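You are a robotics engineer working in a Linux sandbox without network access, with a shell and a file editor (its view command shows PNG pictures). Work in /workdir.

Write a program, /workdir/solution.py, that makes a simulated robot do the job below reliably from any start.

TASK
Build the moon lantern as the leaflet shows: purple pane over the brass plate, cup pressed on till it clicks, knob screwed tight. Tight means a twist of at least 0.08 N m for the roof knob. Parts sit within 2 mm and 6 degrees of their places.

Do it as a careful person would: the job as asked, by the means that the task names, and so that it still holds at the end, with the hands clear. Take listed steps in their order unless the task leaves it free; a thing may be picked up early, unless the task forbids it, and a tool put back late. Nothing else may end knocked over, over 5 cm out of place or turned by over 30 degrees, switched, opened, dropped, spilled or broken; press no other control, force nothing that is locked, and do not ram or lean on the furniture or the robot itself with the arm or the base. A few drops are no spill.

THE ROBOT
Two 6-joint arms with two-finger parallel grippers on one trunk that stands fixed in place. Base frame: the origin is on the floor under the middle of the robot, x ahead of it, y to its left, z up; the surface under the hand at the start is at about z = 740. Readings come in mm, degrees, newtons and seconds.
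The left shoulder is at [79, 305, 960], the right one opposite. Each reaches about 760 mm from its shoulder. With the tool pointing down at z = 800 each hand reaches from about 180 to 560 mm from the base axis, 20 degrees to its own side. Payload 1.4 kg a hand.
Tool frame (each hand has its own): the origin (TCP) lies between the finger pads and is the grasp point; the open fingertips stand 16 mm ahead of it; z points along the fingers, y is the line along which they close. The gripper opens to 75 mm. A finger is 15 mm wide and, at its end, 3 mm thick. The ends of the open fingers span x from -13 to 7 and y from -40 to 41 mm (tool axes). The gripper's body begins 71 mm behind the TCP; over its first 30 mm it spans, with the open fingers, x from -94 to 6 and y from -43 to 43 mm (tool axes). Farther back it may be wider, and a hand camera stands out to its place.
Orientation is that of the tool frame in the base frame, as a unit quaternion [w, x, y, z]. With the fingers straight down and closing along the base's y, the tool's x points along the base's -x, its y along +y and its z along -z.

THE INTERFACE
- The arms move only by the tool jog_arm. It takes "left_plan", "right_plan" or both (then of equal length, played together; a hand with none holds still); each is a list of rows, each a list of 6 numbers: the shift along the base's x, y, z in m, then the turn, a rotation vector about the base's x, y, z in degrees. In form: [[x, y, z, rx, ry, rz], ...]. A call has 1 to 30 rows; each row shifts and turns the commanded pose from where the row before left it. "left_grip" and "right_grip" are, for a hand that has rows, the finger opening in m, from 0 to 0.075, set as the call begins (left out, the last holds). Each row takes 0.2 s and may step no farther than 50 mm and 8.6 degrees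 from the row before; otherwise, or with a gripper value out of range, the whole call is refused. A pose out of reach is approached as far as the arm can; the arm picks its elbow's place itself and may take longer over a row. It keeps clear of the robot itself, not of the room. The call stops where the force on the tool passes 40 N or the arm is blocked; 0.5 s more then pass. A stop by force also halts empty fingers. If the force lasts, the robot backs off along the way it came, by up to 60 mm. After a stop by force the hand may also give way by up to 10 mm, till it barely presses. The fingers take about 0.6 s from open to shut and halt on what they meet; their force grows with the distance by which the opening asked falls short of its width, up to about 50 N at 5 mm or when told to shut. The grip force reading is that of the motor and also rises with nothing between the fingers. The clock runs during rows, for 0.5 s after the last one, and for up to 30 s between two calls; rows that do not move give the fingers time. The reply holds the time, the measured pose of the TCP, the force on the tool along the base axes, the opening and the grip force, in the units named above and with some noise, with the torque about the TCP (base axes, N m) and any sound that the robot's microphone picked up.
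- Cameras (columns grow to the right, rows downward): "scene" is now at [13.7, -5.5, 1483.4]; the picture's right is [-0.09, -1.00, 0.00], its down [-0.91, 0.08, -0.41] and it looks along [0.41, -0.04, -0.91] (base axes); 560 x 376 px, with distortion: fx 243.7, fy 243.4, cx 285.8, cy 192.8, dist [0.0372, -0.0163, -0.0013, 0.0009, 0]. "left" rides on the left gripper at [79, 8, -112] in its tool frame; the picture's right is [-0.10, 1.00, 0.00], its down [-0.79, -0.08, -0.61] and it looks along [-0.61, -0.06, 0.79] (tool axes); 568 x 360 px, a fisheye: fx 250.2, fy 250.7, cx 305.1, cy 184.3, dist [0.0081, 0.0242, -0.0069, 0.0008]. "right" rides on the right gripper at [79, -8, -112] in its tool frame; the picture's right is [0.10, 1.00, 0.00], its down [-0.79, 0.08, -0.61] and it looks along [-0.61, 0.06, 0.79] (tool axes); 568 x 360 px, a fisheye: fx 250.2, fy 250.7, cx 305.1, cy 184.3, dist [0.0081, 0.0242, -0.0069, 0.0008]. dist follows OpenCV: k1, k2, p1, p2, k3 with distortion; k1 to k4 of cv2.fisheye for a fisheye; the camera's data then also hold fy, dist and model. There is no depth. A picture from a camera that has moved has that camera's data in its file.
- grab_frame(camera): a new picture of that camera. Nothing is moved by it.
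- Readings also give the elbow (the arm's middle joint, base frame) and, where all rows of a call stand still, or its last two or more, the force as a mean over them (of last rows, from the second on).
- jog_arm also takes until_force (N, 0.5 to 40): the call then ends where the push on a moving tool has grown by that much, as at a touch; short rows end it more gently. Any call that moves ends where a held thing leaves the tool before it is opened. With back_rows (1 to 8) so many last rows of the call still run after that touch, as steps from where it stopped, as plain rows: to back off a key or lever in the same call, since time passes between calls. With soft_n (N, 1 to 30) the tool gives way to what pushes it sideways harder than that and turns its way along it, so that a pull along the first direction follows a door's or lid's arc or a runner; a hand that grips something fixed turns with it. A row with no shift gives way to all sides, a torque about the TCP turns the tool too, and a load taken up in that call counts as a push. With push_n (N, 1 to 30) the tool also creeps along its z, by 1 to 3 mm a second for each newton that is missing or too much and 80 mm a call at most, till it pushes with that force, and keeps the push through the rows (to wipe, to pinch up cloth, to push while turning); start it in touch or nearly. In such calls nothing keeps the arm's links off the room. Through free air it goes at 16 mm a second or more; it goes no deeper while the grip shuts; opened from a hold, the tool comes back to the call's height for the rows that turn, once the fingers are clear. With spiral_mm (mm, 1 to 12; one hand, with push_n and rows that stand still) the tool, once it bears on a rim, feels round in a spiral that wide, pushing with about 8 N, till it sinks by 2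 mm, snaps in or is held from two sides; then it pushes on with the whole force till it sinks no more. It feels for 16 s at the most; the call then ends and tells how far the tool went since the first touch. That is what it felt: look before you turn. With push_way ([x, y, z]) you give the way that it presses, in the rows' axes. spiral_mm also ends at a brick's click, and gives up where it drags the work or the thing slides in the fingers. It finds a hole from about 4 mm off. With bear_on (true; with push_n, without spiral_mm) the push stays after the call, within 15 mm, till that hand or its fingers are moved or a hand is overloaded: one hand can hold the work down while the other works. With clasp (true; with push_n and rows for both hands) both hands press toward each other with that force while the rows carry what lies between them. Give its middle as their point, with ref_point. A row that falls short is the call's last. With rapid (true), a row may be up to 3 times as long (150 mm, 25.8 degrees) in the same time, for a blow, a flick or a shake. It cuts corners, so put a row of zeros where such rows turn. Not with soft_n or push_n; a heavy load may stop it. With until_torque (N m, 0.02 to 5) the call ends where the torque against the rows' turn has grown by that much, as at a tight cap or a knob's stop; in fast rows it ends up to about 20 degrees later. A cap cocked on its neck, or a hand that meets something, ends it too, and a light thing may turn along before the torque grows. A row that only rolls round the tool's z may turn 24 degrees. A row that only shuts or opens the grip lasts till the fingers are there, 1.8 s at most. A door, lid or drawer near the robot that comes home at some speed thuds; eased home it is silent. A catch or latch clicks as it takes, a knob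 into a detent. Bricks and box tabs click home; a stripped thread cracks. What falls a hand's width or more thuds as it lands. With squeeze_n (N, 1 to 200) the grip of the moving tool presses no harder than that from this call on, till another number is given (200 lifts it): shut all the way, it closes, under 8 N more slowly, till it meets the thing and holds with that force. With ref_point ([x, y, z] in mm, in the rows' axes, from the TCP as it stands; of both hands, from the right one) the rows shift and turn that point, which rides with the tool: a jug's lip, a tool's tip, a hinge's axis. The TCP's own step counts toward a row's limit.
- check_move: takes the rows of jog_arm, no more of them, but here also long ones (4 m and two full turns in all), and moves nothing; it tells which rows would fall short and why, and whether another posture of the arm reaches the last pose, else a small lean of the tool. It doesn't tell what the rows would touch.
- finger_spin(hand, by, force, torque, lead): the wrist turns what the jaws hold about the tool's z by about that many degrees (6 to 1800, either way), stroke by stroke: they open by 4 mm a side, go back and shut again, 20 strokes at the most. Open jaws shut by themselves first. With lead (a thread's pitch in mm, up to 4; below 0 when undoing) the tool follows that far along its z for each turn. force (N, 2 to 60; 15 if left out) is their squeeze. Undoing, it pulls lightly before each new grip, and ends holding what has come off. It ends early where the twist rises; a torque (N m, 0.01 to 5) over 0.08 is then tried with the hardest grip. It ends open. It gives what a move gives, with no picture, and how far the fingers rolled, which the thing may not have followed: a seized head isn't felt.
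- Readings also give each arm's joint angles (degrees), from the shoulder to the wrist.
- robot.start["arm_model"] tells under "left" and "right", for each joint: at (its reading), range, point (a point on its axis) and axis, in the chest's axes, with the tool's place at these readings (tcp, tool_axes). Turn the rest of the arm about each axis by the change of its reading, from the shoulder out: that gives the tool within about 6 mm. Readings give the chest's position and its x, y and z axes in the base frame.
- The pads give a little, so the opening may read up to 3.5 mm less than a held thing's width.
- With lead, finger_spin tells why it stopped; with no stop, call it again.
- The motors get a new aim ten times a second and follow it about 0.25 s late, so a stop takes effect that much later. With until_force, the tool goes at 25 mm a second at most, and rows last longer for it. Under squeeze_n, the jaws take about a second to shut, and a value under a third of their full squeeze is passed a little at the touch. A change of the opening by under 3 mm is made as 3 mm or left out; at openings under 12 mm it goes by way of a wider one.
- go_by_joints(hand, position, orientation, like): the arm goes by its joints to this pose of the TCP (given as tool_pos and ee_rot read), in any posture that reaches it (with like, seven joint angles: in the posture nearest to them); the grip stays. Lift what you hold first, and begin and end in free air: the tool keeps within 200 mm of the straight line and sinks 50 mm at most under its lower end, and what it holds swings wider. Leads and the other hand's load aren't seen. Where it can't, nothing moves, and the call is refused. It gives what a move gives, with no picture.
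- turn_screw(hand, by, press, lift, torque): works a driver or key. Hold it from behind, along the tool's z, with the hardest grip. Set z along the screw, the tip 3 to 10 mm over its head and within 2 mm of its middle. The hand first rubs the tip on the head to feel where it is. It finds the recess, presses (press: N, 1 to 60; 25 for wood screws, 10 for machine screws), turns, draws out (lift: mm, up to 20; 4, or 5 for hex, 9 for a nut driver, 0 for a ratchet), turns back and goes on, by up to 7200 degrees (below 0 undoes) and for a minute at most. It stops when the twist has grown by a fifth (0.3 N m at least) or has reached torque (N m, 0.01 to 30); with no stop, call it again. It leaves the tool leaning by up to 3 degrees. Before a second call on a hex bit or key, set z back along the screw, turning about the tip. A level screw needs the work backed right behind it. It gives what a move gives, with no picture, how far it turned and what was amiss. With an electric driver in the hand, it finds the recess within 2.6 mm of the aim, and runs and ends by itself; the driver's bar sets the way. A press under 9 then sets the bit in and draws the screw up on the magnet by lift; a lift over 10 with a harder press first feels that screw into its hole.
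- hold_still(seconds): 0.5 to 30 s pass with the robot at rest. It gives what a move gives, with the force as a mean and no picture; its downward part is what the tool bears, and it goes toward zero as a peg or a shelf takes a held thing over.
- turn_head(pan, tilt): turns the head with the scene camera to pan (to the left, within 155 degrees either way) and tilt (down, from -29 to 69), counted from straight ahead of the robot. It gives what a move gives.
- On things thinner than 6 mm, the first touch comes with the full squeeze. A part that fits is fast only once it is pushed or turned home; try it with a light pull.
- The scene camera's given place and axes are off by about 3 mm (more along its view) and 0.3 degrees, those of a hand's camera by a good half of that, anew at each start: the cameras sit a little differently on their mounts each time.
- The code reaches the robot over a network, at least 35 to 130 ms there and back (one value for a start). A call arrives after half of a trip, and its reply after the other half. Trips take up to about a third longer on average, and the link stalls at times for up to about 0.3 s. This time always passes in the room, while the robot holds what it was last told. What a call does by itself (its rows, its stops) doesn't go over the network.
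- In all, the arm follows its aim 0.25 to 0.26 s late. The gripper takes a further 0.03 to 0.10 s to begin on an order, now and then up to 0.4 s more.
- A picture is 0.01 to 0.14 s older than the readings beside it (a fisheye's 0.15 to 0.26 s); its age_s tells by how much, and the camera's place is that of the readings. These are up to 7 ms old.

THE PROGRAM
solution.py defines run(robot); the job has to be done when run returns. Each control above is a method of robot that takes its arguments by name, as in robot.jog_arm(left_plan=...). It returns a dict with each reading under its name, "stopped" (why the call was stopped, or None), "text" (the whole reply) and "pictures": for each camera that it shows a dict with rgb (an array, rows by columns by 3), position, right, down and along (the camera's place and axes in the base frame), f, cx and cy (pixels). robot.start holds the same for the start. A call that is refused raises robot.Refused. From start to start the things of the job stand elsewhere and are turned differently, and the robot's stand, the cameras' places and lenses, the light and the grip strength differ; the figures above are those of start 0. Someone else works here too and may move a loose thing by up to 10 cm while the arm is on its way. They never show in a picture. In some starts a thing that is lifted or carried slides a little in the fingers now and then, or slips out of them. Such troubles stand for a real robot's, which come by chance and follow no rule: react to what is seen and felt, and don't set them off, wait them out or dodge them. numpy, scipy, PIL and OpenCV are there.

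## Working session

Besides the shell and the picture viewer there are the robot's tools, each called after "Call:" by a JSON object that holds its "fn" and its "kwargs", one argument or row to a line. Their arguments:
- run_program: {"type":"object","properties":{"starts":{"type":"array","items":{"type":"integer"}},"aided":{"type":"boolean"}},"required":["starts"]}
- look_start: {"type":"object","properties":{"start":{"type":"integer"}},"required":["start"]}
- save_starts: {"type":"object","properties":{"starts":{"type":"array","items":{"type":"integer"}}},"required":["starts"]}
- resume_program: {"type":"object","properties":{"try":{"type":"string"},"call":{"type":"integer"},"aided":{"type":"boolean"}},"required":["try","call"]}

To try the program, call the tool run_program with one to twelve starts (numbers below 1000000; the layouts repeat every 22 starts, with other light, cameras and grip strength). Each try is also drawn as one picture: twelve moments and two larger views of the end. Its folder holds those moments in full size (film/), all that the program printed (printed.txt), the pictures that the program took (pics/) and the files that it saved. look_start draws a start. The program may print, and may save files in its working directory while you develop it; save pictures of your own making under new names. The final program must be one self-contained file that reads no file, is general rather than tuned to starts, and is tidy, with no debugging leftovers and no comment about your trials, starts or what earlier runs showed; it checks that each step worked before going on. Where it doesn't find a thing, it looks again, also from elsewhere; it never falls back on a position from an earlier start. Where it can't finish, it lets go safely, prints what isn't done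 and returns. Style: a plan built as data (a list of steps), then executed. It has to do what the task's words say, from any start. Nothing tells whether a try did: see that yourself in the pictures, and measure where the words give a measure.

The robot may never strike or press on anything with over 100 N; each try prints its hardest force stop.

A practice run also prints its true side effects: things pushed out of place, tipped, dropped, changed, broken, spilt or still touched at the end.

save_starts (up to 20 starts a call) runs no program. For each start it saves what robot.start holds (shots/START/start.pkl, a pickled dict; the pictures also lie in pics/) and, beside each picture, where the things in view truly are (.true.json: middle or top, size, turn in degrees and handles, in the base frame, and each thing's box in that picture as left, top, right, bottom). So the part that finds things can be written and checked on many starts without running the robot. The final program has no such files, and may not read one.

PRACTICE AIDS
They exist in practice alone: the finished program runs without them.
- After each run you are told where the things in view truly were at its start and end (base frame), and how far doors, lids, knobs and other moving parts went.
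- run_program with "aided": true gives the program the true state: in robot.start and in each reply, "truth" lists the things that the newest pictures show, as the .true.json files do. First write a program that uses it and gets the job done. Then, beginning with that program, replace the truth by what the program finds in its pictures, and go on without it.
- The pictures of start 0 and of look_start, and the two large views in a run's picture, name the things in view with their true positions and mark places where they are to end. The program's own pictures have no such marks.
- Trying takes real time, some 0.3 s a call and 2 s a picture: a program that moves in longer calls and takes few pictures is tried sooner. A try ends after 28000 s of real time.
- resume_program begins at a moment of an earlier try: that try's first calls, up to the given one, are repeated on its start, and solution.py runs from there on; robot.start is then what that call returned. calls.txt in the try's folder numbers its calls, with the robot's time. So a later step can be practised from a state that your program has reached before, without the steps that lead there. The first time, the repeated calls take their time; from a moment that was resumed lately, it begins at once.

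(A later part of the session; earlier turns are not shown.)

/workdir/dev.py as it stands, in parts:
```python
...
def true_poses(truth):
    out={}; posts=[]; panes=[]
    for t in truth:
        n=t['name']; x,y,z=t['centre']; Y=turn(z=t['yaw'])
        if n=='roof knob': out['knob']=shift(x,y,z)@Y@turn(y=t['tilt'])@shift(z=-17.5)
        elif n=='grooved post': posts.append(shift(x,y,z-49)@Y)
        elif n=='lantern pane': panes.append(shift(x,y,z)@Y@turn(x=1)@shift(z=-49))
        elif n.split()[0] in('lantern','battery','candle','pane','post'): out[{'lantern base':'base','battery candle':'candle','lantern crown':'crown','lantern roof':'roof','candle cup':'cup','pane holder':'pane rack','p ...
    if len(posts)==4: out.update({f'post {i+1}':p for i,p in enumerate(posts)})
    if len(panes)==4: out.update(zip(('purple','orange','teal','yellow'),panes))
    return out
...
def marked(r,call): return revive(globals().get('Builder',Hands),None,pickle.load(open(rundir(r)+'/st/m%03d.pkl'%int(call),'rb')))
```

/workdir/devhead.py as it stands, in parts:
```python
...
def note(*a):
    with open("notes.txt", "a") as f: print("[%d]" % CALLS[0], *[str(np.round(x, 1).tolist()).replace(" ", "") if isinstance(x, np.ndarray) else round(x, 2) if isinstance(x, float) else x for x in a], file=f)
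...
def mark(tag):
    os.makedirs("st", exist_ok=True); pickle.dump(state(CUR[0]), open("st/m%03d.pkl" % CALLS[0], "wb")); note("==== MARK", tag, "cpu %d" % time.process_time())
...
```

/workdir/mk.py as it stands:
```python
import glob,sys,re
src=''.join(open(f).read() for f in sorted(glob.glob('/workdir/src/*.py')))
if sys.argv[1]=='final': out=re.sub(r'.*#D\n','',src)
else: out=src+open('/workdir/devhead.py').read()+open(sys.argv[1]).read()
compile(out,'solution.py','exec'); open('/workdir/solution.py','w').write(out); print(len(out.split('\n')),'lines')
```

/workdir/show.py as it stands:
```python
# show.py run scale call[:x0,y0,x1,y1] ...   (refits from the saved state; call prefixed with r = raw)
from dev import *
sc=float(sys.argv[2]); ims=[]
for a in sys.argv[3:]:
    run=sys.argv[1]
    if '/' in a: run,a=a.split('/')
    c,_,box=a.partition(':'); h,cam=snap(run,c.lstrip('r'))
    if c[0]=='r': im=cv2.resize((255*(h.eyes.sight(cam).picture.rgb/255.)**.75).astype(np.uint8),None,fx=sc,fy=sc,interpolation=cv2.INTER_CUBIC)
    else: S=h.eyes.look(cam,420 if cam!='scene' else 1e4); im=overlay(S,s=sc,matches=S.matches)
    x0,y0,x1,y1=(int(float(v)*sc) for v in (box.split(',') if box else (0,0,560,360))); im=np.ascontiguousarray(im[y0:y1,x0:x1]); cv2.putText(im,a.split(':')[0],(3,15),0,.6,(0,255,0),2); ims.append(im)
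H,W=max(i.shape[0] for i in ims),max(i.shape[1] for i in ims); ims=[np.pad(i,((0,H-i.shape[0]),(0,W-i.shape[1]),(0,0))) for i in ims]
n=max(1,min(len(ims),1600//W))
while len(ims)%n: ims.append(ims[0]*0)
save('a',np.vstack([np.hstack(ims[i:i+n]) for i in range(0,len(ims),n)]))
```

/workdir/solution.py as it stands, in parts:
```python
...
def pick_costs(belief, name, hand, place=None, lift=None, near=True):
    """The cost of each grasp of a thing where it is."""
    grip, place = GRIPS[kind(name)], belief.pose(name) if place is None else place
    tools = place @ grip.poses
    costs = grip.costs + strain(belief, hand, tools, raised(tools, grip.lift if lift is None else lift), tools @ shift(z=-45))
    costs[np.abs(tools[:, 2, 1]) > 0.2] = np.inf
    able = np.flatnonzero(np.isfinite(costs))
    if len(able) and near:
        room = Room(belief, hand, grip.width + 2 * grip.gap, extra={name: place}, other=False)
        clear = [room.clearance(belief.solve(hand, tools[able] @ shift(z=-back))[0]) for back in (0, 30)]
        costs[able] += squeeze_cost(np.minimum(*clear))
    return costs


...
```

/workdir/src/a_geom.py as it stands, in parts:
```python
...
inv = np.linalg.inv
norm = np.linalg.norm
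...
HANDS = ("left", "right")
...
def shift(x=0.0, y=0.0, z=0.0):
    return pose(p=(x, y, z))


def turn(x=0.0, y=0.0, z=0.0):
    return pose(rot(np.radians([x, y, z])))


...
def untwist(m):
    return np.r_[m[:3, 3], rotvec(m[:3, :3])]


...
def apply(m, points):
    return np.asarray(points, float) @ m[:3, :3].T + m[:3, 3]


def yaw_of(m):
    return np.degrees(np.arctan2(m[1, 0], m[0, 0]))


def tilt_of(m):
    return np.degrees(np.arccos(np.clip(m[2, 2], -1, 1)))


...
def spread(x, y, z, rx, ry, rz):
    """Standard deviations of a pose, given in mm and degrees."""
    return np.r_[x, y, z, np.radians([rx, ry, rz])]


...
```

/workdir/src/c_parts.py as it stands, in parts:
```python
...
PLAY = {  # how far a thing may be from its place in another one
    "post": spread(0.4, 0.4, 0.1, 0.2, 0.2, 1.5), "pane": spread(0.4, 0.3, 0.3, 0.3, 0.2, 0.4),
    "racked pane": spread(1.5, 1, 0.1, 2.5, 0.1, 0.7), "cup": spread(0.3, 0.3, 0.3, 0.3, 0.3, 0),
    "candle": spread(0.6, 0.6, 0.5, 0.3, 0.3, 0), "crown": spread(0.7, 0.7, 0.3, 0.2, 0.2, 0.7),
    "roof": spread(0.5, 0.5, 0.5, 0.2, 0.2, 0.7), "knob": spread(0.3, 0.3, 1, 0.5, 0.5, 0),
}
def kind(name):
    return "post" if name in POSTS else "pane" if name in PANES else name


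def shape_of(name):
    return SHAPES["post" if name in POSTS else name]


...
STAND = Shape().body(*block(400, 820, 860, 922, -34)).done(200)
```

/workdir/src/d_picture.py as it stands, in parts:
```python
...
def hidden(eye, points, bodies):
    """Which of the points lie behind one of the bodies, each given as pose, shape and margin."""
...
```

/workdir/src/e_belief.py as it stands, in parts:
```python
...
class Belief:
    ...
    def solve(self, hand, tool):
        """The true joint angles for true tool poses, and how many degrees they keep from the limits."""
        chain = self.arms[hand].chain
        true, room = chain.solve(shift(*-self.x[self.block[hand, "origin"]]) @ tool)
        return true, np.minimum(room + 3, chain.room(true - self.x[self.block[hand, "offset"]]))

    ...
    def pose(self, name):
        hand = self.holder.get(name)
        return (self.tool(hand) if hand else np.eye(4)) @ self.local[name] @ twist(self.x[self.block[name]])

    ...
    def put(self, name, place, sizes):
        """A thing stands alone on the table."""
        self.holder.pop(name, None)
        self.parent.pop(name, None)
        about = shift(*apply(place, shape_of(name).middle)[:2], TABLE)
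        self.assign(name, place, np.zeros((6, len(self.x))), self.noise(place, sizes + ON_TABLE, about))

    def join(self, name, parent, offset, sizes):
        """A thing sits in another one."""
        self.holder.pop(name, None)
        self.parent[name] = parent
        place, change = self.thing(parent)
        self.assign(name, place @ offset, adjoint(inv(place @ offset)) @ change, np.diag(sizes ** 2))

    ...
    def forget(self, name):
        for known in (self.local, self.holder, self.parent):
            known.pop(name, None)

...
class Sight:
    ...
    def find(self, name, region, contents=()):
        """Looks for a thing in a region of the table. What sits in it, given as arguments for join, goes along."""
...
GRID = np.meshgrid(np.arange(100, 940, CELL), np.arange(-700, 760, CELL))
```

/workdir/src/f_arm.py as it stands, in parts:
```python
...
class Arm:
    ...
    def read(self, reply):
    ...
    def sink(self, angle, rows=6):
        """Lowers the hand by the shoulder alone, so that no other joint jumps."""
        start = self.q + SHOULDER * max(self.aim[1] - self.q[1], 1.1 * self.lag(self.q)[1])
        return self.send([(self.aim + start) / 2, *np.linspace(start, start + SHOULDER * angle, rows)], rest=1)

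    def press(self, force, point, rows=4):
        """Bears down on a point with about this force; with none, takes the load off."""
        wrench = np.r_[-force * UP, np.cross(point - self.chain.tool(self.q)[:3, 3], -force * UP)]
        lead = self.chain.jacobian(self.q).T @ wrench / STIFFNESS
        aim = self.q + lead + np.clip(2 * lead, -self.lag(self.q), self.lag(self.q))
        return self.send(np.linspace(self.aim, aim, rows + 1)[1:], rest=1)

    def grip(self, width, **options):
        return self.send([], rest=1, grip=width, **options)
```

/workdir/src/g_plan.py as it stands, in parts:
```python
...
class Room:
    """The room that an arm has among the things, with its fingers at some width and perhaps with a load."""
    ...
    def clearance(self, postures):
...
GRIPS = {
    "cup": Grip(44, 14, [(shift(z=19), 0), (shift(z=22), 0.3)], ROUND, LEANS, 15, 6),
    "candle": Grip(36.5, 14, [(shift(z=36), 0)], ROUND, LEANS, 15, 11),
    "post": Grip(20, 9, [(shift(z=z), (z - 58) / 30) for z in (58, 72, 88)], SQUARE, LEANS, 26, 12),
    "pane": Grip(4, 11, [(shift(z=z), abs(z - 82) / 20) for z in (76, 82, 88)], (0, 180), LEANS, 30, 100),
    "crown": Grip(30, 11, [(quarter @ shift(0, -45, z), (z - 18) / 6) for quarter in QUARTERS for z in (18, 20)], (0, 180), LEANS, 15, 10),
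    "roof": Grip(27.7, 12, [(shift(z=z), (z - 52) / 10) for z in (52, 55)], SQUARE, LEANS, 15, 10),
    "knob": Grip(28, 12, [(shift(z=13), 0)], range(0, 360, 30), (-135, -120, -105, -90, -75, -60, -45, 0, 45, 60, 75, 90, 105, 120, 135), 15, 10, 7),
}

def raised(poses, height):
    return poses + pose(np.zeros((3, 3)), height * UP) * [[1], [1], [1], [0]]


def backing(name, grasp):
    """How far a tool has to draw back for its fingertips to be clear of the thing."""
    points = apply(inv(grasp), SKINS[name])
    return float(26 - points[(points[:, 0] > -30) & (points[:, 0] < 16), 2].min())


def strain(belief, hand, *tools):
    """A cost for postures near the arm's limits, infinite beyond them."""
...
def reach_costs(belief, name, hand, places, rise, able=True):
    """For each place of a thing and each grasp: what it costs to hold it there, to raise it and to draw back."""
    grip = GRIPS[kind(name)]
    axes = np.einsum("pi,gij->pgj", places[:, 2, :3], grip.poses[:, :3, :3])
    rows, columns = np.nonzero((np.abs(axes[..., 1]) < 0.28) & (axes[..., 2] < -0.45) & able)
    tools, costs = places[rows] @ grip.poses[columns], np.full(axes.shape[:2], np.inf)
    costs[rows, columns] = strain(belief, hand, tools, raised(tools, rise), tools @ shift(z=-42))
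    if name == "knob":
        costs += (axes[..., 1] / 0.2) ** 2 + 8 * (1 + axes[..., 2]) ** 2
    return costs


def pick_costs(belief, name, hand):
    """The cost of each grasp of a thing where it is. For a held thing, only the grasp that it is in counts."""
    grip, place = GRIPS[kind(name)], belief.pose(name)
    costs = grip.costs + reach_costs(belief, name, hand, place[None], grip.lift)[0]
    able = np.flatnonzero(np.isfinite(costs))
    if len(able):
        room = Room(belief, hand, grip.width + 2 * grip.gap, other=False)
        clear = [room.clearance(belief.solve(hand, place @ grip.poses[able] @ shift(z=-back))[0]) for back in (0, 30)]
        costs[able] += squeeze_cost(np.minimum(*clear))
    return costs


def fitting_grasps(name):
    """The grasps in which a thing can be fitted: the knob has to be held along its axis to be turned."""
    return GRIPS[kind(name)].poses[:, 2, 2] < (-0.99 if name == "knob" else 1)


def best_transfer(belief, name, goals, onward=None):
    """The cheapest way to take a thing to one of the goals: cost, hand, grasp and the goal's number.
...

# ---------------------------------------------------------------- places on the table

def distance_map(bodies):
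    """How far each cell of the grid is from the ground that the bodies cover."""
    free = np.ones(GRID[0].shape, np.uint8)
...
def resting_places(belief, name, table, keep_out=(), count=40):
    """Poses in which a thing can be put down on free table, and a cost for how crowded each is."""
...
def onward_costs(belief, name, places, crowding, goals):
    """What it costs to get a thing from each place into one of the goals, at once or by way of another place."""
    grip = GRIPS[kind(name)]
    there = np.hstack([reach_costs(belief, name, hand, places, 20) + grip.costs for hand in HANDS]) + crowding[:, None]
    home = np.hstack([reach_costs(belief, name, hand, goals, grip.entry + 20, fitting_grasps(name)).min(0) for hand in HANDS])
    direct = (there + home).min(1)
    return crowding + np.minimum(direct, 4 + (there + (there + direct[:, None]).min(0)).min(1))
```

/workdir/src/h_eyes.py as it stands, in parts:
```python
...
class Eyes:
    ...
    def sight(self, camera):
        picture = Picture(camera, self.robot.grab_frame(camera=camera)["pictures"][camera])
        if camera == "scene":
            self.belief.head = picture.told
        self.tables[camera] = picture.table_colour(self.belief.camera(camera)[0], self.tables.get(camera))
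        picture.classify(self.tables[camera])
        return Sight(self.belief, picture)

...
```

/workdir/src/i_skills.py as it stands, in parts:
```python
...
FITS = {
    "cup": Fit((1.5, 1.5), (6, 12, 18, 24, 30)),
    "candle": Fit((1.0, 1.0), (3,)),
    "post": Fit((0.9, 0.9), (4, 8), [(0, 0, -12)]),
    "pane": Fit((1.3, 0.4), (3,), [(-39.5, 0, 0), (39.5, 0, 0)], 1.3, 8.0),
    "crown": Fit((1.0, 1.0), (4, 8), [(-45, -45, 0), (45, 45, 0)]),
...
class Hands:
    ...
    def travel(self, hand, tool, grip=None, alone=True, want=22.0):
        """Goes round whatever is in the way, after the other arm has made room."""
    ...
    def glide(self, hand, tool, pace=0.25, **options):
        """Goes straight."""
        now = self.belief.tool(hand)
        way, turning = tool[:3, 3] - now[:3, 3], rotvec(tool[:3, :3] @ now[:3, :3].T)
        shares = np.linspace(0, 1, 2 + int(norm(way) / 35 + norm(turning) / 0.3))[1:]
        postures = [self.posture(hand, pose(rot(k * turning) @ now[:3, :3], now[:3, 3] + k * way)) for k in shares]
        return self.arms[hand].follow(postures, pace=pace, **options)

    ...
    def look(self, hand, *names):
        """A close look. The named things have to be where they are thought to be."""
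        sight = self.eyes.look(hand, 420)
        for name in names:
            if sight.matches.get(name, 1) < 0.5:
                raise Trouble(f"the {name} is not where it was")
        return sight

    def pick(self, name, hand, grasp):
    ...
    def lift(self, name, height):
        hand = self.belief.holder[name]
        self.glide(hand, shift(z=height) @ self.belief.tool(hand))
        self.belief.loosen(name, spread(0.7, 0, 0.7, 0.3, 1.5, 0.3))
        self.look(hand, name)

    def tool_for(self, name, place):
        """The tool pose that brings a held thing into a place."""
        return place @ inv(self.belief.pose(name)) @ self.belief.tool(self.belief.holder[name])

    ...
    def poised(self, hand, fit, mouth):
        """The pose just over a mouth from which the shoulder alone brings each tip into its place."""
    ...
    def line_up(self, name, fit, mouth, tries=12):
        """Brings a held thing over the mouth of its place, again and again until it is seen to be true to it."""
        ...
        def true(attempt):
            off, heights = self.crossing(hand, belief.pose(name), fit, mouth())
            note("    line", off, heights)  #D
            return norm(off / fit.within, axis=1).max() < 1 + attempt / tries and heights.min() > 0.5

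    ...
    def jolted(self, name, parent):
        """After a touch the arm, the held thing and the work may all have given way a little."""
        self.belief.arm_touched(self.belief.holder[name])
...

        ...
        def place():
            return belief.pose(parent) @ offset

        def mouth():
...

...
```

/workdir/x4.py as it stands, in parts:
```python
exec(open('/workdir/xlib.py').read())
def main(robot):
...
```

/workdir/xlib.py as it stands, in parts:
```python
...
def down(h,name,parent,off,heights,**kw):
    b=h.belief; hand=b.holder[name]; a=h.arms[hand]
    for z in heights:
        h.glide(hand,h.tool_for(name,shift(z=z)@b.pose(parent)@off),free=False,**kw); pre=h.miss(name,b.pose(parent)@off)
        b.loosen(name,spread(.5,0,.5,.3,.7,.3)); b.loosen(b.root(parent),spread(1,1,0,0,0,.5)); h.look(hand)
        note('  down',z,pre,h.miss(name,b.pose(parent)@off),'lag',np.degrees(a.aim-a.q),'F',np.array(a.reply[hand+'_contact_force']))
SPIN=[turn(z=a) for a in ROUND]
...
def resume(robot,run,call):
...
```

View /workdir/start0/pics/000_scene.png

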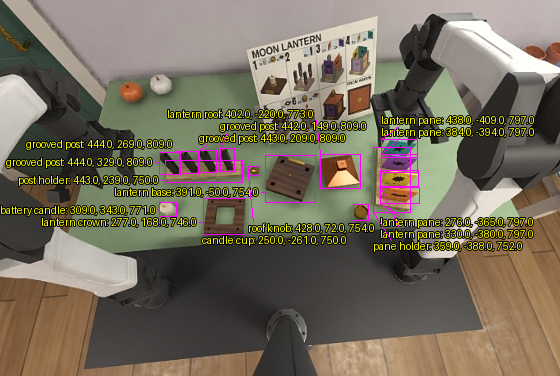

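```bash
cd /workdir && ls shots shots/0 shots/0/pics; ls runs/021_start0; ls runs/021_start0/film; cat t5.py; python -c "
import json,glob
for s in range(22):
    f=glob.glob(f'shots/{s}/pics/*scene*.true.json')
    if not f: print(s,'none'); continue
    t=json.load(open(f[0]))['things']
    o=[]
    for x in t:
        if x['name'] in('grooved post','lantern pane'): continue
        o.append('%s(%d,%d/%d%s)'%(x['name'].split()[-1][:4] if 'holder' not in x['name'] else x['name'][:4]+'R',x['centre'][0],x['centre'][1],x['yaw'],'' if not x.get('tilt') else 't%d'%x['tilt']))
    print(s,' '.join(o))
"
```

```text
shots:
0
1
10
11
12
13
14
15
16
17
18
19
2
20
21
3
4
5
6
7
8
9

shots/0:
pics
start.pkl

shots/0/pics:
000_left.json
000_left.png
000_left.true.json
000_right.json
000_right.png
000_right.true.json
000_scene.json
000_scene.png
000_scene.true.json
calls.txt
film
film.png
log.pkl
notes.txt
pics
printed.txt
solution.py
st
00_371s.png
01_392s.png
02_439s.png
03_465s.png
04_519s.png
05_549s.png
06_609s.png
07_642s.png
08_716s.png
09_756s.png
10_840s.png
11_843s.png
from dev import *
class R:
    def __init__(s,L): s.start=L[0][1]
    def grab_frame(s,camera): return s.r
def go(f,show=False):
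    L=pickle.load(open(f,'rb')); rb=R(L); arms={h:Arm(rb,h) for h in HANDS}; b=Belief(arms); ims=[]; TP={}; E=Eyes(rb,b)
    for a in arms.values(): a.belief=b
    for t,r,c in L: TP={**true_poses(r.get('truth',[])),**TP}
    for t,r,c in L[1:]:
        if t[:2]=='go': arms[t[3:]].read(r)
        if t[:4]!='grab': continue
        cam=t[5:]; t0=time.process_time(); rb.r=r
        if cam=='scene':
            S=E.sight(cam); E.map_table(S)
            for n in RESTS: E.discover(S,n)
            sv=b.copy(); m=S.fit(list(b.local)); b.restore(sv)
        else: S=E.look(cam); m=S.matches
        if show or cam=='scene': print(cam,'%.1fs'%(time.process_time()-t0),' '.join('%s %.2f'%(n.replace('post ','p').replace('pane ','g')[:5],v) for n,v in m.items()))
        if show: ims.append(overlay(S,matches=m,s=1.4)[:500,:780])
    print('  err',{n[:6]:np.round(apply(b.pose(n),shape_of(n).middle)-apply(TP[n],shape_of(n).middle))[:2].astype(int).tolist() for n in b.local if n in TP and n not in POSTS[1:]+PANES[1:]}, 'knob dir',np.degrees(np.arccos(b.pose('knob')[:3,2]@TP['knob'][:3,2])).round() if 'knob' in b.local else None,'base yaw',wrap(yaw_of(b.pose('base'))-yaw_of(TP['base'])).round(1),E.plate.round(1),'edge',GRID[0][175,(E.table[175]>0).argmax()],[n for n in NAMES if n not in b.local])
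    if show: save('a',np.vstack([np.hstack(ims[i:i+2]) for i in(0,2,4)]))
    return b,E,TP
if __name__=='__main__':
    out={}
    for s in sys.argv[1:]:
        print(s,end=' '); b,E,TP=go(f'runs/007_start{s}/log.pkl',len(sys.argv)==2); out[s]=({n:b.pose(n) for n in b.local},dict(b.parent),E.table)
    if len(out)>5: pickle.dump(out,open('t5.pkl','wb'))
0 base(391,-50/65) cand(309,343/-12) crow(277,168/-95) roof(402,-220/-86) cup(250,-261/2) knob(428,72/83t90) paneR(359,-388/-105) postR(443,239/-91)
1 base(458,-39/-173) cand(303,327/126) crow(332,173/-97) roof(395,-195/83) cup(318,-54/15) knob(400,403/-4t90) paneR(381,-353/-100) postR(494,237/-67)
2 base(347,-39/171) cand(272,364/82) crow(223,154/-111) roof(246,-227/-32) cup(423,-218/-39) knob(341,389/-4t90) postR(358,215/-90) paneR(394,-379/-88)
3 base(540,86/179) cand(567,241/-177) crow(350,185/-94) roof(481,-99/78) cup(319,13/9) knob(306,418/-100t90) paneR(405,-274/-88) postR(465,319/-91)
4 base(438,-22/171) cand(456,436/-174) crow(399,214/-172) roof(357,-221/101) cup(558,-97/-15) knob(395,367/-95t90) paneR(505,-395/-65) postR(561,171/-90)
5 base(534,98/167) cand(340,394/120) crow(427,264/-80) roof(482,-105/-93) cup(381,74/-76) knob(497,563/-29t90) paneR(511,-253/-89) postR(613,382/-91)
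6 base(486,122/61) cand(359,499/10) crow(372,373/24) roof(312,149/-164) cup(316,-36/4) knob(332,588/5t90) paneR(442,-207/-70) postR(555,413/-87)
7 base(504,79/93) cand(587,227/26) crow(521,573/42) roof(477,-140/-79) cup(637,-81/-22) knob(654,359/40t90) postR(473,300/-101) paneR(576,-299/-98)
8 base(526,102/85) cand(393,519/33) crow(411,303/-124) roof(465,-77/177) cup(611,-49/-57) knob(637,209/42t90) paneR(478,-239/-105) postR(553,407/-90)
9 base(495,2/-93) cand(378,329/-126) crow(405,180/-76) roof(490,-165/10) cup(360,-169/121) knob(620,162/88t90) paneR(467,-349/-108) postR(534,250/-90)
10 base(349,-140/-164) cand(493,359/178) crow(323,77/-95) roof(543,-221/-13) cup(323,-306/56) knob(317,284/-6t90) paneR(437,-446/-108) postR(494,163/-112)
11 base(527,26/82) cand(336,395/88) crow(403,268/-30) roof(549,-140/69) cup(342,-69/-17) knob(466,441/-14t90) paneR(440,-350/-108) postR(571,293/-73)
12 base(450,-210/77) cand(679,119/127) crow(465,-26/-120) roof(638,-219/136) cup(370,215/-128) knob(474,330/41t90) paneR(500,-377/-88) postR(558,215/-90)
13 base(487,-3/-92) cand(319,488/59) crow(310,65/-178) roof(452,-184/63) cup(578,113/50) knob(404,441/-37t90) paneR(490,-383/-111) postR(430,225/-93)
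14 base(356,50/91) cand(654,278/174) crow(341,288/-86) roof(472,-127/-94) cup(490,72/-111) knob(474,513/123t90) paneR(473,-275/-92) postR(467,262/-97)
15 base(480,-35/-21) cand(307,335/60) crow(342,181/93) roof(522,-223/-139) cup(336,-196/99) knob(325,13/19t90) paneR(442,-404/-80) postR(461,191/-92)
16 base(551,-71/-56) cand(322,241/-77) crow(447,163/-94) roof(494,-234/-2) cup(388,-145/-40) knob(538,349/-33t90) paneR(454,-401/-115) postR(590,165/-78)
17 base(490,0/-90) cand(499,400/-122) crow(385,195/30) roof(471,-164/-139) cup(356,26/75) knob(616,144/-12t90) paneR(474,-311/-90) postR(526,209/-90)
18 base(583,1/5) cand(404,475/32) crow(586,213/72) roof(498,-159/-89) cup(391,2/102) knob(527,383/-8t90) paneR(475,-355/-67) postR(382,207/-107)
19 base(440,50/-90) cand(315,355/112) crow(346,217/86) roof(552,-102/-180) cup(558,329/8) knob(422,484/-58t90) paneR(421,-286/-86) postR(457,290/-88)
20 base(363,-17/-79) cand(414,400/-57) crow(268,357/175) roof(425,-204/137) cup(534,-72/-100) knob(500,11/-64t90) paneR(421,-377/-92) postR(389,221/-92)
21 base(528,-73/-9) cand(372,195/55) crow(338,72/96) roof(372,-194/-172) cup(241,-74/-163) knob(430,393/-100t90) paneR(415,-394/-70) postR(501,215/-113)
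```

```bash
cd /workdir && python - <<'E'
import re
p='src/g_plan.py'; s=open(p).read()
s=s.replace('''"""The cost of each grasp of a thing where it is. For a held thing, only the grasp that it is in counts."""''','''"""The cost of each grasp of a thing where it is."""''')
s=s.replace('''range(0, 360, 30), (-135, -120, -105, -90, -75, -60, -45, 0, 45, 60, 75, 90, 105, 120, 135), 15, 10, 7),''','''range(0, 360, 30),
                 [0] + [side * lean for side in (1, -1) for lean in (45, 53, 60, 75, 90, 105, 120, 135)], 15, 10, 7),''')
s=s.replace('''

# ---------------------------------------------------------------- places on the table
''','''

VIEWS = np.array([turn(z=a) @ turn(y=180 - lean) @ shift(z=-back)
                  for a in ROUND for lean in (0, 15, 30, 45) for back in (80, 130)])


def viewpoints(belief, point, name=None):
    """Hands and tool poses for a close and open view of a point: the best first, then ones well apart from it."""
    options, tools = [], shift(*point) @ VIEWS
    bodies = [(np.eye(4), STAND, 0)] + [(belief.pose(n), shape_of(n), 3) for n in belief.local if n != name]
    for hand in HANDS:
        costs = strain(belief, hand, tools) + norm(VIEWS[:, :3, 3], axis=1) / 60 + 3 * (1 + VIEWS[:, 2, 2])
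        able = np.flatnonzero(np.isfinite(costs))
        if len(able):
            clear = Room(belief, hand, 75, other=False).clearance(belief.solve(hand, tools[able])[0])
            options += [(costs[k] + 30 / c, hand, tools[k]) for k, c in zip(able, clear) if c > 20]
    eyes = []
    for _, hand, tool in sorted(options, key=lambda option: option[0]):
        eye = (tool @ belief.arms[hand].mount)[:3, 3]
        if all(norm(eye - other) > 90 for other in eyes) and not hidden(eye, point[None], bodies)[0]:
            eyes.append(eye)
            yield hand, tool


# ---------------------------------------------------------------- places on the table
''')
open(p,'w').write(s)
E
cat > t13.py <<'E'
from dev import *
h=marked('021',387); b=h.belief
for a in h.arms.values(): a.reply={}
goals=np.array([b.pose('roof')@shift(z=56)@turn(z=a) for a in ROUND])
for xy,yaw in [((428,72),83),((330,150),83),((330,300),0),((330,300),180),((330,300),-90),((330,300),90),((330,300),45),((330,300),-45)]:
    b.put('knob',true_poses([dict(name='roof knob',centre=[*xy,754],yaw=yaw,tilt=90)])['knob'],spread(1,1,0,0,0,2))
    if xy[1]>100: b.forget('crown0')
    t=time.time()
    P,c=resting_places(b,'knob',h.eyes.table)
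    o=onward_costs(b,'knob',P,c,goals)
    r=best_transfer(b,'knob',P,o); print(xy,yaw,'%.1fs'%(time.time()-t),r[:2],'lean',180-tilt_of(r[2]),'to',P[r[3]][:3,3],'axis',P[r[3]][:3,2],o[r[3]])
for hand,tool in viewpoints(b,np.array([428,72,754.]),'knob'): print(hand,tool[:3,3],tool[:3,2])
print(h.arms['left'].chain.low*57.3,h.arms['left'].chain.high*57.3,h.arms['right'].chain.low*57.3,h.arms['right'].chain.high*57.3)
E
python t13.py
```

```text
Traceback (most recent call last):
  File "/workdir/t13.py", line 11, in <module>
    r=best_transfer(b,'knob',P,o); print(xy,yaw,'%.1fs'%(time.time()-t),r[:2],'lean',180-tilt_of(r[2]),'to',P[r[3]][:3,3],'axis',P[r[3]][:3,2],o[r[3]])
                                                                                         ~~~~~~~^^^^^^
  File "/workdir/src/a_geom.py", line 99, in tilt_of
    return np.degrees(np.arccos(np.clip(m[2, 2], -1, 1)))
                                        ~^^^^^^
TypeError: 'NoneType' object is not subscriptable
```

```bash
cd /workdir && cat > t13.py <<'E'
from dev import *
h=marked('021',387); b=h.belief
for a in h.arms.values(): a.reply={}
print(h.arms['left'].chain.low*57.3,h.arms['left'].chain.high*57.3,h.arms['right'].chain.low*57.3,h.arms['right'].chain.high*57.3)
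goals=np.array([b.pose('roof')@shift(z=56)@turn(z=a) for a in ROUND])
g=GRIPS['knob']; L=[0] + [side * lean for side in (1, -1) for lean in (45, 53, 60, 75, 90, 105, 120, 135)]
b.forget('crown0')
for xy,yaw in [((428,72),83),((300,200),83),((300,200),0),((300,200),180),((300,200),-90)]:
    b.put('knob',true_poses([dict(name='roof knob',centre=[*xy,754],yaw=yaw,tilt=90)])['knob'],spread(1,1,0,0,0,2))
    for hand in HANDS:
        c=pick_costs(b,'knob',hand); r=reach_costs(b,'knob',hand,b.pose('knob')[None],15)[0]
        print(xy,yaw,hand,[(k//len(L)*30,L[k%len(L)],round(c[k],1)) for k in np.flatnonzero(np.isfinite(r))])
P=np.array([shift(330,200,740)@turn(z=a) for a in range(0,360,30)])
r=reach_costs(b,'knob','left',P,20)
b.put('knob',P[0],spread(1,1,0,0,0,2))
room=Room(b,'left',40,other=False)
for k in np.flatnonzero(np.isfinite(r[0])):
    print(k//len(L)*30,L[k%len(L)],r[0,k].round(1),room.clearance(b.solve('left',(P[0]@g.poses[k])[None])[0]).round(1),end=' | ')
E
python t13.py
```

```text
[-173.01  -88.01    2.    -88.01  -88.01 -118.01] [148.01 118.01 175.01  88.01  88.01 118.01] [-148.01  -88.01    2.    -88.01  -88.01 -118.01] [173.01 118.01 175.01  88.01  88.01 118.01]
(428, 72) 83 left [(np.int64(0), 45, np.float64(inf)), (np.int64(0), 53, np.float64(inf)), (np.int64(0), 60, np.float64(1.7)), (np.int64(0), 75, np.float64(inf)), (np.int64(0), 90, np.float64(inf)), (np.int64(180), -45, np.float64(inf)), (np.int64(180), -53, np.float64(2.1)), (np.int64(180), -60, np.float64(2.0)), (np.int64(180), -75, np.float64(inf)), (np.int64(180), -90, np.float64(inf)), (np.int64(180), -105, np.float64(inf))]
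(428, 72) 83 right [(np.int64(0), 105, np.float64(inf)), (np.int64(0), 120, np.float64(inf)), (np.int64(0), 135, np.float64(inf))]
(300, 200) 83 left [(np.int64(0), 45, np.float64(inf)), (np.int64(0), 53, np.float64(1.8)), (np.int64(0), 60, np.float64(1.5)), (np.int64(0), 75, np.float64(1.1)), (np.int64(0), 90, np.float64(0.9)), (np.int64(0), 105, np.float64(1.6)), (np.int64(180), -45, np.float64(3.0)), (np.int64(180), -53, np.float64(2.3)), (np.int64(180), -60, np.float64(1.8)), (np.int64(180), -75, np.float64(1.1)), (np.int64(180), -90, np.float64(0.8)), (np.int64(180), -105, np.float64(1.0)), (np.int64(180), -120, np.float64(1.3)), (np.int64(180), -135, np.float64(inf))]
(300, 200) 83 right [(np.int64(0), 120, np.float64(1.2)), (np.int64(0), 135, np.float64(1.7))]
(300, 200) 0 left [(np.int64(0), 53, np.float64(inf)), (np.int64(0), 60, np.float64(1.4)), (np.int64(0), 75, np.float64(0.9)), (np.int64(0), 90, np.float64(0.8)), (np.int64(0), 105, np.float64(inf)), (np.int64(0), 120, np.float64(inf)), (np.int64(0), 135, np.float64(inf))]
(300, 200) 0 right [(np.int64(0), 120, np.float64(inf)), (np.int64(0), 135, np.float64(inf)), (np.int64(180), -105, np.float64(inf)), (np.int64(180), -120, np.float64(inf)), (np.int64(180), -135, np.float64(inf))]
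(300, 200) 180 left [(np.int64(180), -45, np.float64(inf)), (np.int64(180), -53, np.float64(2.6)), (np.int64(180), -60, np.float64(inf)), (np.int64(180), -75, np.float64(inf)), (np.int64(180), -90, np.float64(0.8)), (np.int64(180), -105, np.float64(0.9)), (np.int64(180), -120, np.float64(1.4))]
(300, 200) 180 right [(np.int64(0), 45, np.float64(inf)), (np.int64(0), 53, np.float64(inf)), (np.int64(0), 60, np.float64(inf)), (np.int64(0), 75, np.float64(inf)), (np.int64(180), -45, np.float64(inf)), (np.int64(180), -53, np.float64(inf)), (np.int64(180), -60, np.float64(inf))]
(300, 200) -90 left [(np.int64(0), 45, np.float64(inf)), (np.int64(0), 53, np.float64(inf)), (np.int64(0), 60, np.float64(1.3)), (np.int64(0), 75, np.float64(1.0)), (np.int64(0), 90, np.float64(0.8)), (np.int64(0), 105, np.float64(1.1)), (np.int64(0), 120, np.float64(1.8)), (np.int64(0), 135, np.float64(2.9)), (np.int64(180), -75, np.float64(2.6)), (np.int64(180), -90, np.float64(1.0)), (np.int64(180), -105, np.float64(1.1)), (np.int64(180), -120, np.float64(1.5)), (np.int64(180), -135, np.float64(inf))]
(300, 200) -90 right [(np.int64(180), -45, np.float64(1.8)), (np.int64(180), -53, np.float64(1.5)), (np.int64(180), -60, np.float64(1.3))]
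0 0 0.1 [3.6] | 0 45 1.7 [-9.8] | 30 0 0.1 [2.4] | 30 45 1.8 [2.2] | 30 53 2.8 [-0.9] | 30 60 3.9 [-20.3] | 60 0 0.1 [2.3] | 60 45 2.2 [2.2] | 60 -45 1.5 [-10.7] | 60 -53 2.3 [-24.2] | 60 -60 3.5 [-37.6] | 90 0 0.4 [3.4] | 90 -45 1.7 [-8.2] | 90 -53 2.7 [-24.2] | 90 -60 3.7 [-37.6] | 210 -45 2.0 [-23.3] | 210 -53 2.9 [-31.8] | 210 -60 4.0 [-37.6] | 240 0 0.2 [2.4] | 240 -45 1.6 [-8.2] | 240 -53 2.5 [-24.2] | 240 -60 3.5 [-37.6] | 270 0 0.1 [3.6] | 270 45 1.9 [2.2] | 270 53 3.0 [0.5] | 270 60 6.0 [-20.3] | 270 -45 1.5 [-37.9] | 270 -53 2.8 [-51.6] | 300 0 0.1 [3.8] | 300 45 1.7 [2.2] | 300 53 2.7 [0.5] | 300 60 3.9 [-20.3] | 330 0 0.1 [3.8] | 330 45 1.9 [-11.9] | 
```

```bash
cd /workdir && cat > t14.py <<'E'
from dev import *
h=marked('021',387); b=h.belief
for a in h.arms.values(): a.reply={}
g=GRIPS['knob']; L=[0] + [side * lean for side in (1, -1) for lean in (45, 53, 60, 75, 90, 105, 120, 135)]
goals=np.array([b.pose('roof')@shift(z=56)@turn(z=a) for a in ROUND])
print(goals[0][:3,3])
for hand in HANDS:
  room=Room(b,hand,40,other=False,skip=['knob'])
  for lean in L:
    T=np.array([shift(*goals[0][:3,3])@turn(z=a)@shift(z=13)@turn(y=180-lean)@shift(z=-7) for a in ROUND])
    c=strain(b,hand,T,raised(T,30),T@shift(z=-42)); ok=np.flatnonzero(np.isfinite(c))
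    if len(ok):
        cl=room.clearance(b.solve(hand,T[ok])[0]); print(hand,lean,[(int(15*k),float(c[k].round(1)),int(x)) for k,x in zip(ok,cl)])
E
python t14.py
```

```text
[389.11 -52.61 920.53]
left 45 [(0, 0.9, 4), (15, 1.2, 3), (255, 1.1, 2), (270, 0.8, 2), (285, 0.5, 2), (300, 0.2, 4), (315, 0.2, 5), (330, 0.3, 7), (345, 0.6, 6)]
left 53 [(0, 1.2, 3), (15, 1.5, 4), (240, 4.1, 2), (255, 1.5, 2), (270, 1.0, 2), (285, 0.6, 3), (300, 0.2, 5), (315, 0.2, 5), (330, 0.3, 7), (345, 0.7, 6)]
left 60 [(0, 1.4, 3), (15, 1.9, 5), (255, 1.8, 3), (270, 1.3, 3), (285, 0.7, 4), (300, 0.3, 6), (315, 0.1, 5), (330, 0.4, 7), (345, 0.8, 6)]
left 75 [(0, 2.2, 4), (15, 3.1, 6), (255, 2.9, 4), (270, 2.0, 4), (285, 1.0, 5), (300, 0.4, 6), (315, 0.2, 4), (330, 0.5, 6), (345, 1.2, 5)]
left 90 [(0, 2.8, 5), (255, 5.1, 6), (270, 2.5, 6), (285, 1.5, 6), (300, 1.0, 6), (315, 0.8, 5), (330, 1.1, 5), (345, 1.8, 5)]
left -45 [(60, 1.9, 5), (75, 1.5, 4), (195, 1.4, 3)]
left -53 [(60, 2.3, 4), (75, 1.9, 4), (195, 1.8, 4)]
left -60 [(60, 2.9, 2), (75, 2.5, 3), (195, 2.2, 3)]
left -75 [(195, 4.8, -2)]
right 0 [(105, 2.9, 4), (120, 1.5, 4), (135, 1.0, 4), (150, 0.8, 4), (285, 0.8, 4), (300, 1.0, 4), (315, 1.5, 4)]
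right 45 [(0, 0.7, 5), (15, 0.3, 3), (30, 0.2, 3), (45, 0.2, 3), (60, 0.4, 3), (75, 0.7, 3), (90, 1.0, 3), (105, 1.2, 3), (315, 3.5, 4), (330, 1.2, 6), (345, 1.0, 6)]
right 53 [(0, 0.9, 4), (15, 0.5, 3), (30, 0.2, 3), (45, 0.2, 3), (60, 0.5, 3), (75, 0.9, 3), (90, 1.3, 3), (105, 1.6, 3), (330, 1.6, 6), (345, 1.3, 7)]
right 60 [(0, 1.2, 4), (15, 0.6, 4), (30, 0.2, 4), (45, 0.2, 4), (60, 0.6, 4), (75, 1.2, 4), (90, 1.7, 4), (105, 2.0, 4), (330, 2.0, 6), (345, 1.7, 7)]
right 75 [(0, 1.9, 5), (15, 1.0, 5), (30, 0.5, 5), (45, 0.5, 5), (60, 1.0, 5), (75, 1.9, 5), (90, 2.9, 5), (105, 4.3, 5), (330, 3.4, 6), (345, 2.9, 6)]
right 90 [(0, 3.6, 6), (75, 3.5, 7), (90, 5.2, 7), (345, 4.7, 6)]
right -45 [(135, 2.1, 4), (150, 1.2, 4), (165, 2.3, 4), (270, 1.7, 4), (285, 1.2, 4), (300, 2.5, 4)]
right -53 [(150, 1.5, 5), (165, 3.1, 5), (270, 2.2, 5), (285, 1.5, 5)]
right -60 [(150, 1.9, 4), (270, 3.0, 5), (285, 1.9, 4)]
right -75 [(150, 3.1, 4), (285, 3.1, 2)]
```

```bash
cd /workdir && python - <<'E'
p='src/g_plan.py'; s=open(p).read()
s=s.replace('''(axes[..., 2] < -0.45) & able)''','''(axes[..., 2] < (0.1 if name == "knob" else -0.45)) & able)''')
s=s.replace('''8 * (1 + axes[..., 2]) ** 2''','''2 * (1 + axes[..., 2]) ** 2''')
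s=s.replace('''    return GRIPS[kind(name)].poses[:, 2, 2] < (-0.99 if name == "knob" else 1)''','''    return GRIPS[kind(name)].poses[:, 2, 2] < (0.1 if name == "knob" else 1)''')
open(p,'w').write(s)
E
cat > x7.py <<'E'
exec(open('/workdir/xlib.py').read())
def near(b,name,r): 
    p=apply(b.pose(name),shape_of(name).middle); return np.hypot(GRID[0]-p[0],GRID[1]-p[1])<r
def kn(reply): return [(t['centre'],t['yaw'],t['tilt']) for t in reply.get('truth',[]) if 'knob' in t['name'] or 'base' in t['name']]
def main(robot):
    h,b=resume(robot,'021',387); b.join('roof','crown',inv(b.pose('crown'))@shift(z=1.5)@b.pose('roof'),PLAY['roof'])
    p=apply(b.pose('knob'),shape_of('knob').middle)
    hand,tool=next(viewpoints(b,p,'knob')); h.travel(hand,tool); s=h.eyes.look(hand,420)
    note('find',s.find('knob',near(b,'knob',60)),b.pose('knob')[:3,2],apply(b.pose('knob'),shape_of('knob').middle)); mark('seen')
    offsets=np.array([shift(z=56)@turn(z=a) for a in ROUND])
    cost,hand,grasp,k=best_transfer(b,'knob',b.pose('roof')@offsets); note('PLAN',cost,hand,k,180-tilt_of(grasp))
    h.pick('knob',hand,grasp); h.lift('knob',15); mark('lifted')
    a=h.arms[hand]; name='knob'; fit=FITS['knob']; place=lambda:b.pose('roof')@offsets[k]; mouth=lambda:place()@shift(z=10.6)
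    h.travel(hand,h.tool_for(name,shift(z=14)@h.poised(hand,fit,mouth()))); h.look(hand)
    h.line_up(name,fit,mouth); mark('lined')
    for i in range(5):
        a.sink(4/400); note('sink',untwist(inv(place())@b.pose(name))*[1,1,1,57,57,57],kn(a.reply),np.array(a.reply[hand+'_contact_force']))
    h.jolted('knob','roof'); h.look(hand); note('seen',untwist(inv(place())@b.pose(name))*[1,1,1,57,57,57]); mark('on')
    a.press(0,b.tool(hand)[:3,3],2); note(kn(a.reply)); a.grip(42); note(kn(a.reply)); note(kn(robot.hold_still(seconds=2))); h.eyes.sight(hand)
E
python mk.py x7.py
```

```text
1696 lines
```

Call:
{"fn": "resume_program", "kwargs": {
  "try": "021_start0",
  "call": 387,
  "aided": true
}}

```text
start 0: the program ran to its end; ended at 915 s after 31 calls; force stops 0; side effects: none; picture: runs/022_start0/film.png
truly, at the start (base frame, mm): lantern base middle [391.0, -50.0, 754.0], turned 65.0 degrees; battery candle middle [309.0, 343.0, 771.0], turned -12.0 degrees; grooved post middle [444.0, 329.0, 809.0], turned -91.0 degrees; grooved post middle [444.0, 269.0, 809.0], turned -1.0 degrees; grooved post middle [443.0, 209.0, 809.0], turned -91.0 degrees; grooved post middle [442.0, 149.0, 809.0], turned -1.0 degrees; lantern pane middle [384.0, -394.0, 797.0], turned -105.0 degrees; lantern pane middle [276.0, -365.0, 797.0], turned -105.0 degrees; lantern pane middle [438.0, -409.0, 797.0], turned -105.0 degrees; lantern pane middle [330.0, -380.0, 797.0], turned -105.0 degrees; lantern crown middle [277.0, 168.0, 746.0], turned -95.0 degrees; lantern roof middle [402.0, -220.0, 773.0], turned -86.0 degrees; candle cup middle [250.0, -261.0, 750.0], turned 2.0 degrees; roof knob middle [428.0, 72.0, 754.0], turned 83.0 degrees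; pane holder middle [359.0, -388.0, 752.0], turned -105.0 degrees; post holder middle [443.0, 239.0, 750.0], turned -91.0 degrees
truly, at the end (base frame, mm): lantern base middle [391.0, -50.0, 754.0], turned 65.0 degrees; grooved post middle [369.0, 10.0, 811.0], turned -116.0 degrees; grooved post middle [331.0, -72.0, 811.0], turned -26.0 degrees; lantern pane middle [350.0, -31.0, 811.0], turned 65.0 degrees; lantern crown middle [391.0, -50.0, 868.0], turned -26.0 degrees; lantern roof middle [391.0, -50.0, 899.0], turned -116.0 degrees; roof knob middle [391.0, -50.0, 946.0], turned 139.0 degrees; leaflet middle [683.0, -166.0, 873.0], turned -75.0 degrees; pane holder middle [359.0, -388.0, 752.0], turned -105.0 degrees
```

```bash
cd /workdir && cat runs/022_start0/notes.txt; ls runs/022_start0/st; tail -5 runs/022_start0/calls.txt | cut -c1-200
```

```text
[387] travel right [130.0,-560.0,1000.0] 2 0
[388] travel left [433.0,86.0,835.0] 1 0
[390]      low: base 0.54
[390] find 0.82 [0.1,1.0,0.0] [427.0,69.6,754.0]
[390] ==== MARK seen cpu 2
[390] PLAN 2.81 left 23 60.0
[390] travel left [430.0,91.0,799.0] 1 0
[393]      low: post 1 0.35
[393] pick knob [-2.8,-2.8,-1.1]
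[395]      low: post 1 0.30
[396]   at [-0.1,-1.4,-2.2]
[397]   at [0.3,-0.3,-0.9]
[398]      low: base 0.51
[399]   width 27.1
[401]      low: base 0.56
[401] ==== MARK lifted cpu 3
[401] travel left [383.0,-48.0,969.0] 3 0
[405]     line [[-0.2,0.6]] [6.3]
[406]     line [[0.2,1.4]] [6.9]
[407]     line [[0.4,-0.5]] [6.1]
[408]     line [[0.5,-0.4]] [6.0]
[408] ==== MARK lined cpu 5
[409] sink [0.6,-0.4,10.0,0.2,0.8,-0.3] [([391.0, -50.0, 754.0], 65.0, 0), ([391.0, -51.0, 949.0], 139.0, 1)] [-4.2,4.3,0.1]
[410] sink [0.5,-0.4,6.8,0.3,1.2,-0.4] [([391.0, -50.0, 754.0], 65.0, 0), ([391.0, -51.0, 946.0], 139.0, 1)] [-3.1,4.4,0.4]
[411] sink [1.0,-0.4,6.6,0.2,1.2,-0.3] [([391.0, -50.0, 754.0], 65.0, 0), ([391.0, -52.0, 946.0], 139.0, 1)] [-4.3,6.0,1.8]
[412] sink [1.9,-0.7,6.3,0.2,1.2,-0.3] [([391.0, -50.0, 754.0], 65.0, 0), ([392.0, -52.0, 946.0], 139.0, 1)] [-5.1,7.2,2.2]
[413] sink [4.6,-0.9,6.3,0.2,1.0,-0.3] [([391.0, -50.0, 754.0], 65.0, 0), ([394.0, -54.0, 947.0], 139.0, 0)] [-6.0,7.4,3.6]
[414] seen [1.1,-0.4,6.1,0.0,1.0,0.5]
[414] ==== MARK on cpu 5
[415] [([391.0, -50.0, 754.0], 65.0, 0), ([394.0, -55.0, 947.0], 139.0, 0)]
[416] [([391.0, -50.0, 754.0], 65.0, 0), ([391.0, -50.0, 946.0], 139.0, 0)]
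[417] [([391.0, -50.0, 754.0], 65.0, 0), ([391.0, -50.0, 946.0], 139.0, 0)]
m390.pkl
m401.pkl
m408.pkl
m414.pkl
p390.pkl
p393.pkl
p395.pkl
p398.pkl
p401.pkl
p404.pkl
p406.pkl
p408.pkl
p414.pkl
p418.pkl
414 909.1 s grab_frame
415 910.5 s jog_arm
416 911.9 s jog_arm
417 914.5 s hold_still
418 914.6 s grab_frame
```

```bash
cd /workdir && cat > x7.py <<'E'
exec(open('/workdir/xlib.py').read())
def kn(reply): return [(t['centre'],t['yaw'],t['tilt']) for t in reply.get('truth',[]) if 'knob' in t['name'] or 'base' in t['name'] or 'roof' in t['name']]
def main(robot):
    h,b=resume(robot,'022',417); hand='left'; name='knob'
    grasp=inv(b.pose(name))@b.tool(hand); off=inv(b.pose('roof'))@b.pose('knob'); off=shift(z=62.3)@turn(z=yaw_of(off))
    b.join('knob','roof',off,PLAY['knob']); h.glide(hand,b.pose(name)@grasp@shift(z=-backing(name,grasp))); h.look(hand)
    g=GRIPS['knob']; co=np.flatnonzero(g.poses[:,2,2]<-.99)
    cost,hand,k=min((pick_costs(b,'knob',hd)[k],hd,k) for hd in HANDS for k in co); note(cost,hand,np.degrees(b.solve(hand,b.pose('knob')@g.poses[k])[0]))
    h.pick('knob',hand,g.poses[k]); mark('gripped'); a=h.arms[hand]
    note(np.degrees(a.q),kn(a.reply))
    for i in range(4):
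        r=robot.finger_spin(hand=hand,by=360,force=15,torque=0.15,lead=1.5); a.read(r); note(np.degrees(a.q),r[hand+'_tool_pos'],a.width,kn(r),r['stopped']); h.eyes.sight(hand)
        if r['stopped']: break
E
python mk.py x7.py; python show.py 022 2 r408:150,0,450,300 414:150,0,450,300 r418:150,0,450,300 390:150,60,450,360
```

```text
1690 lines
```

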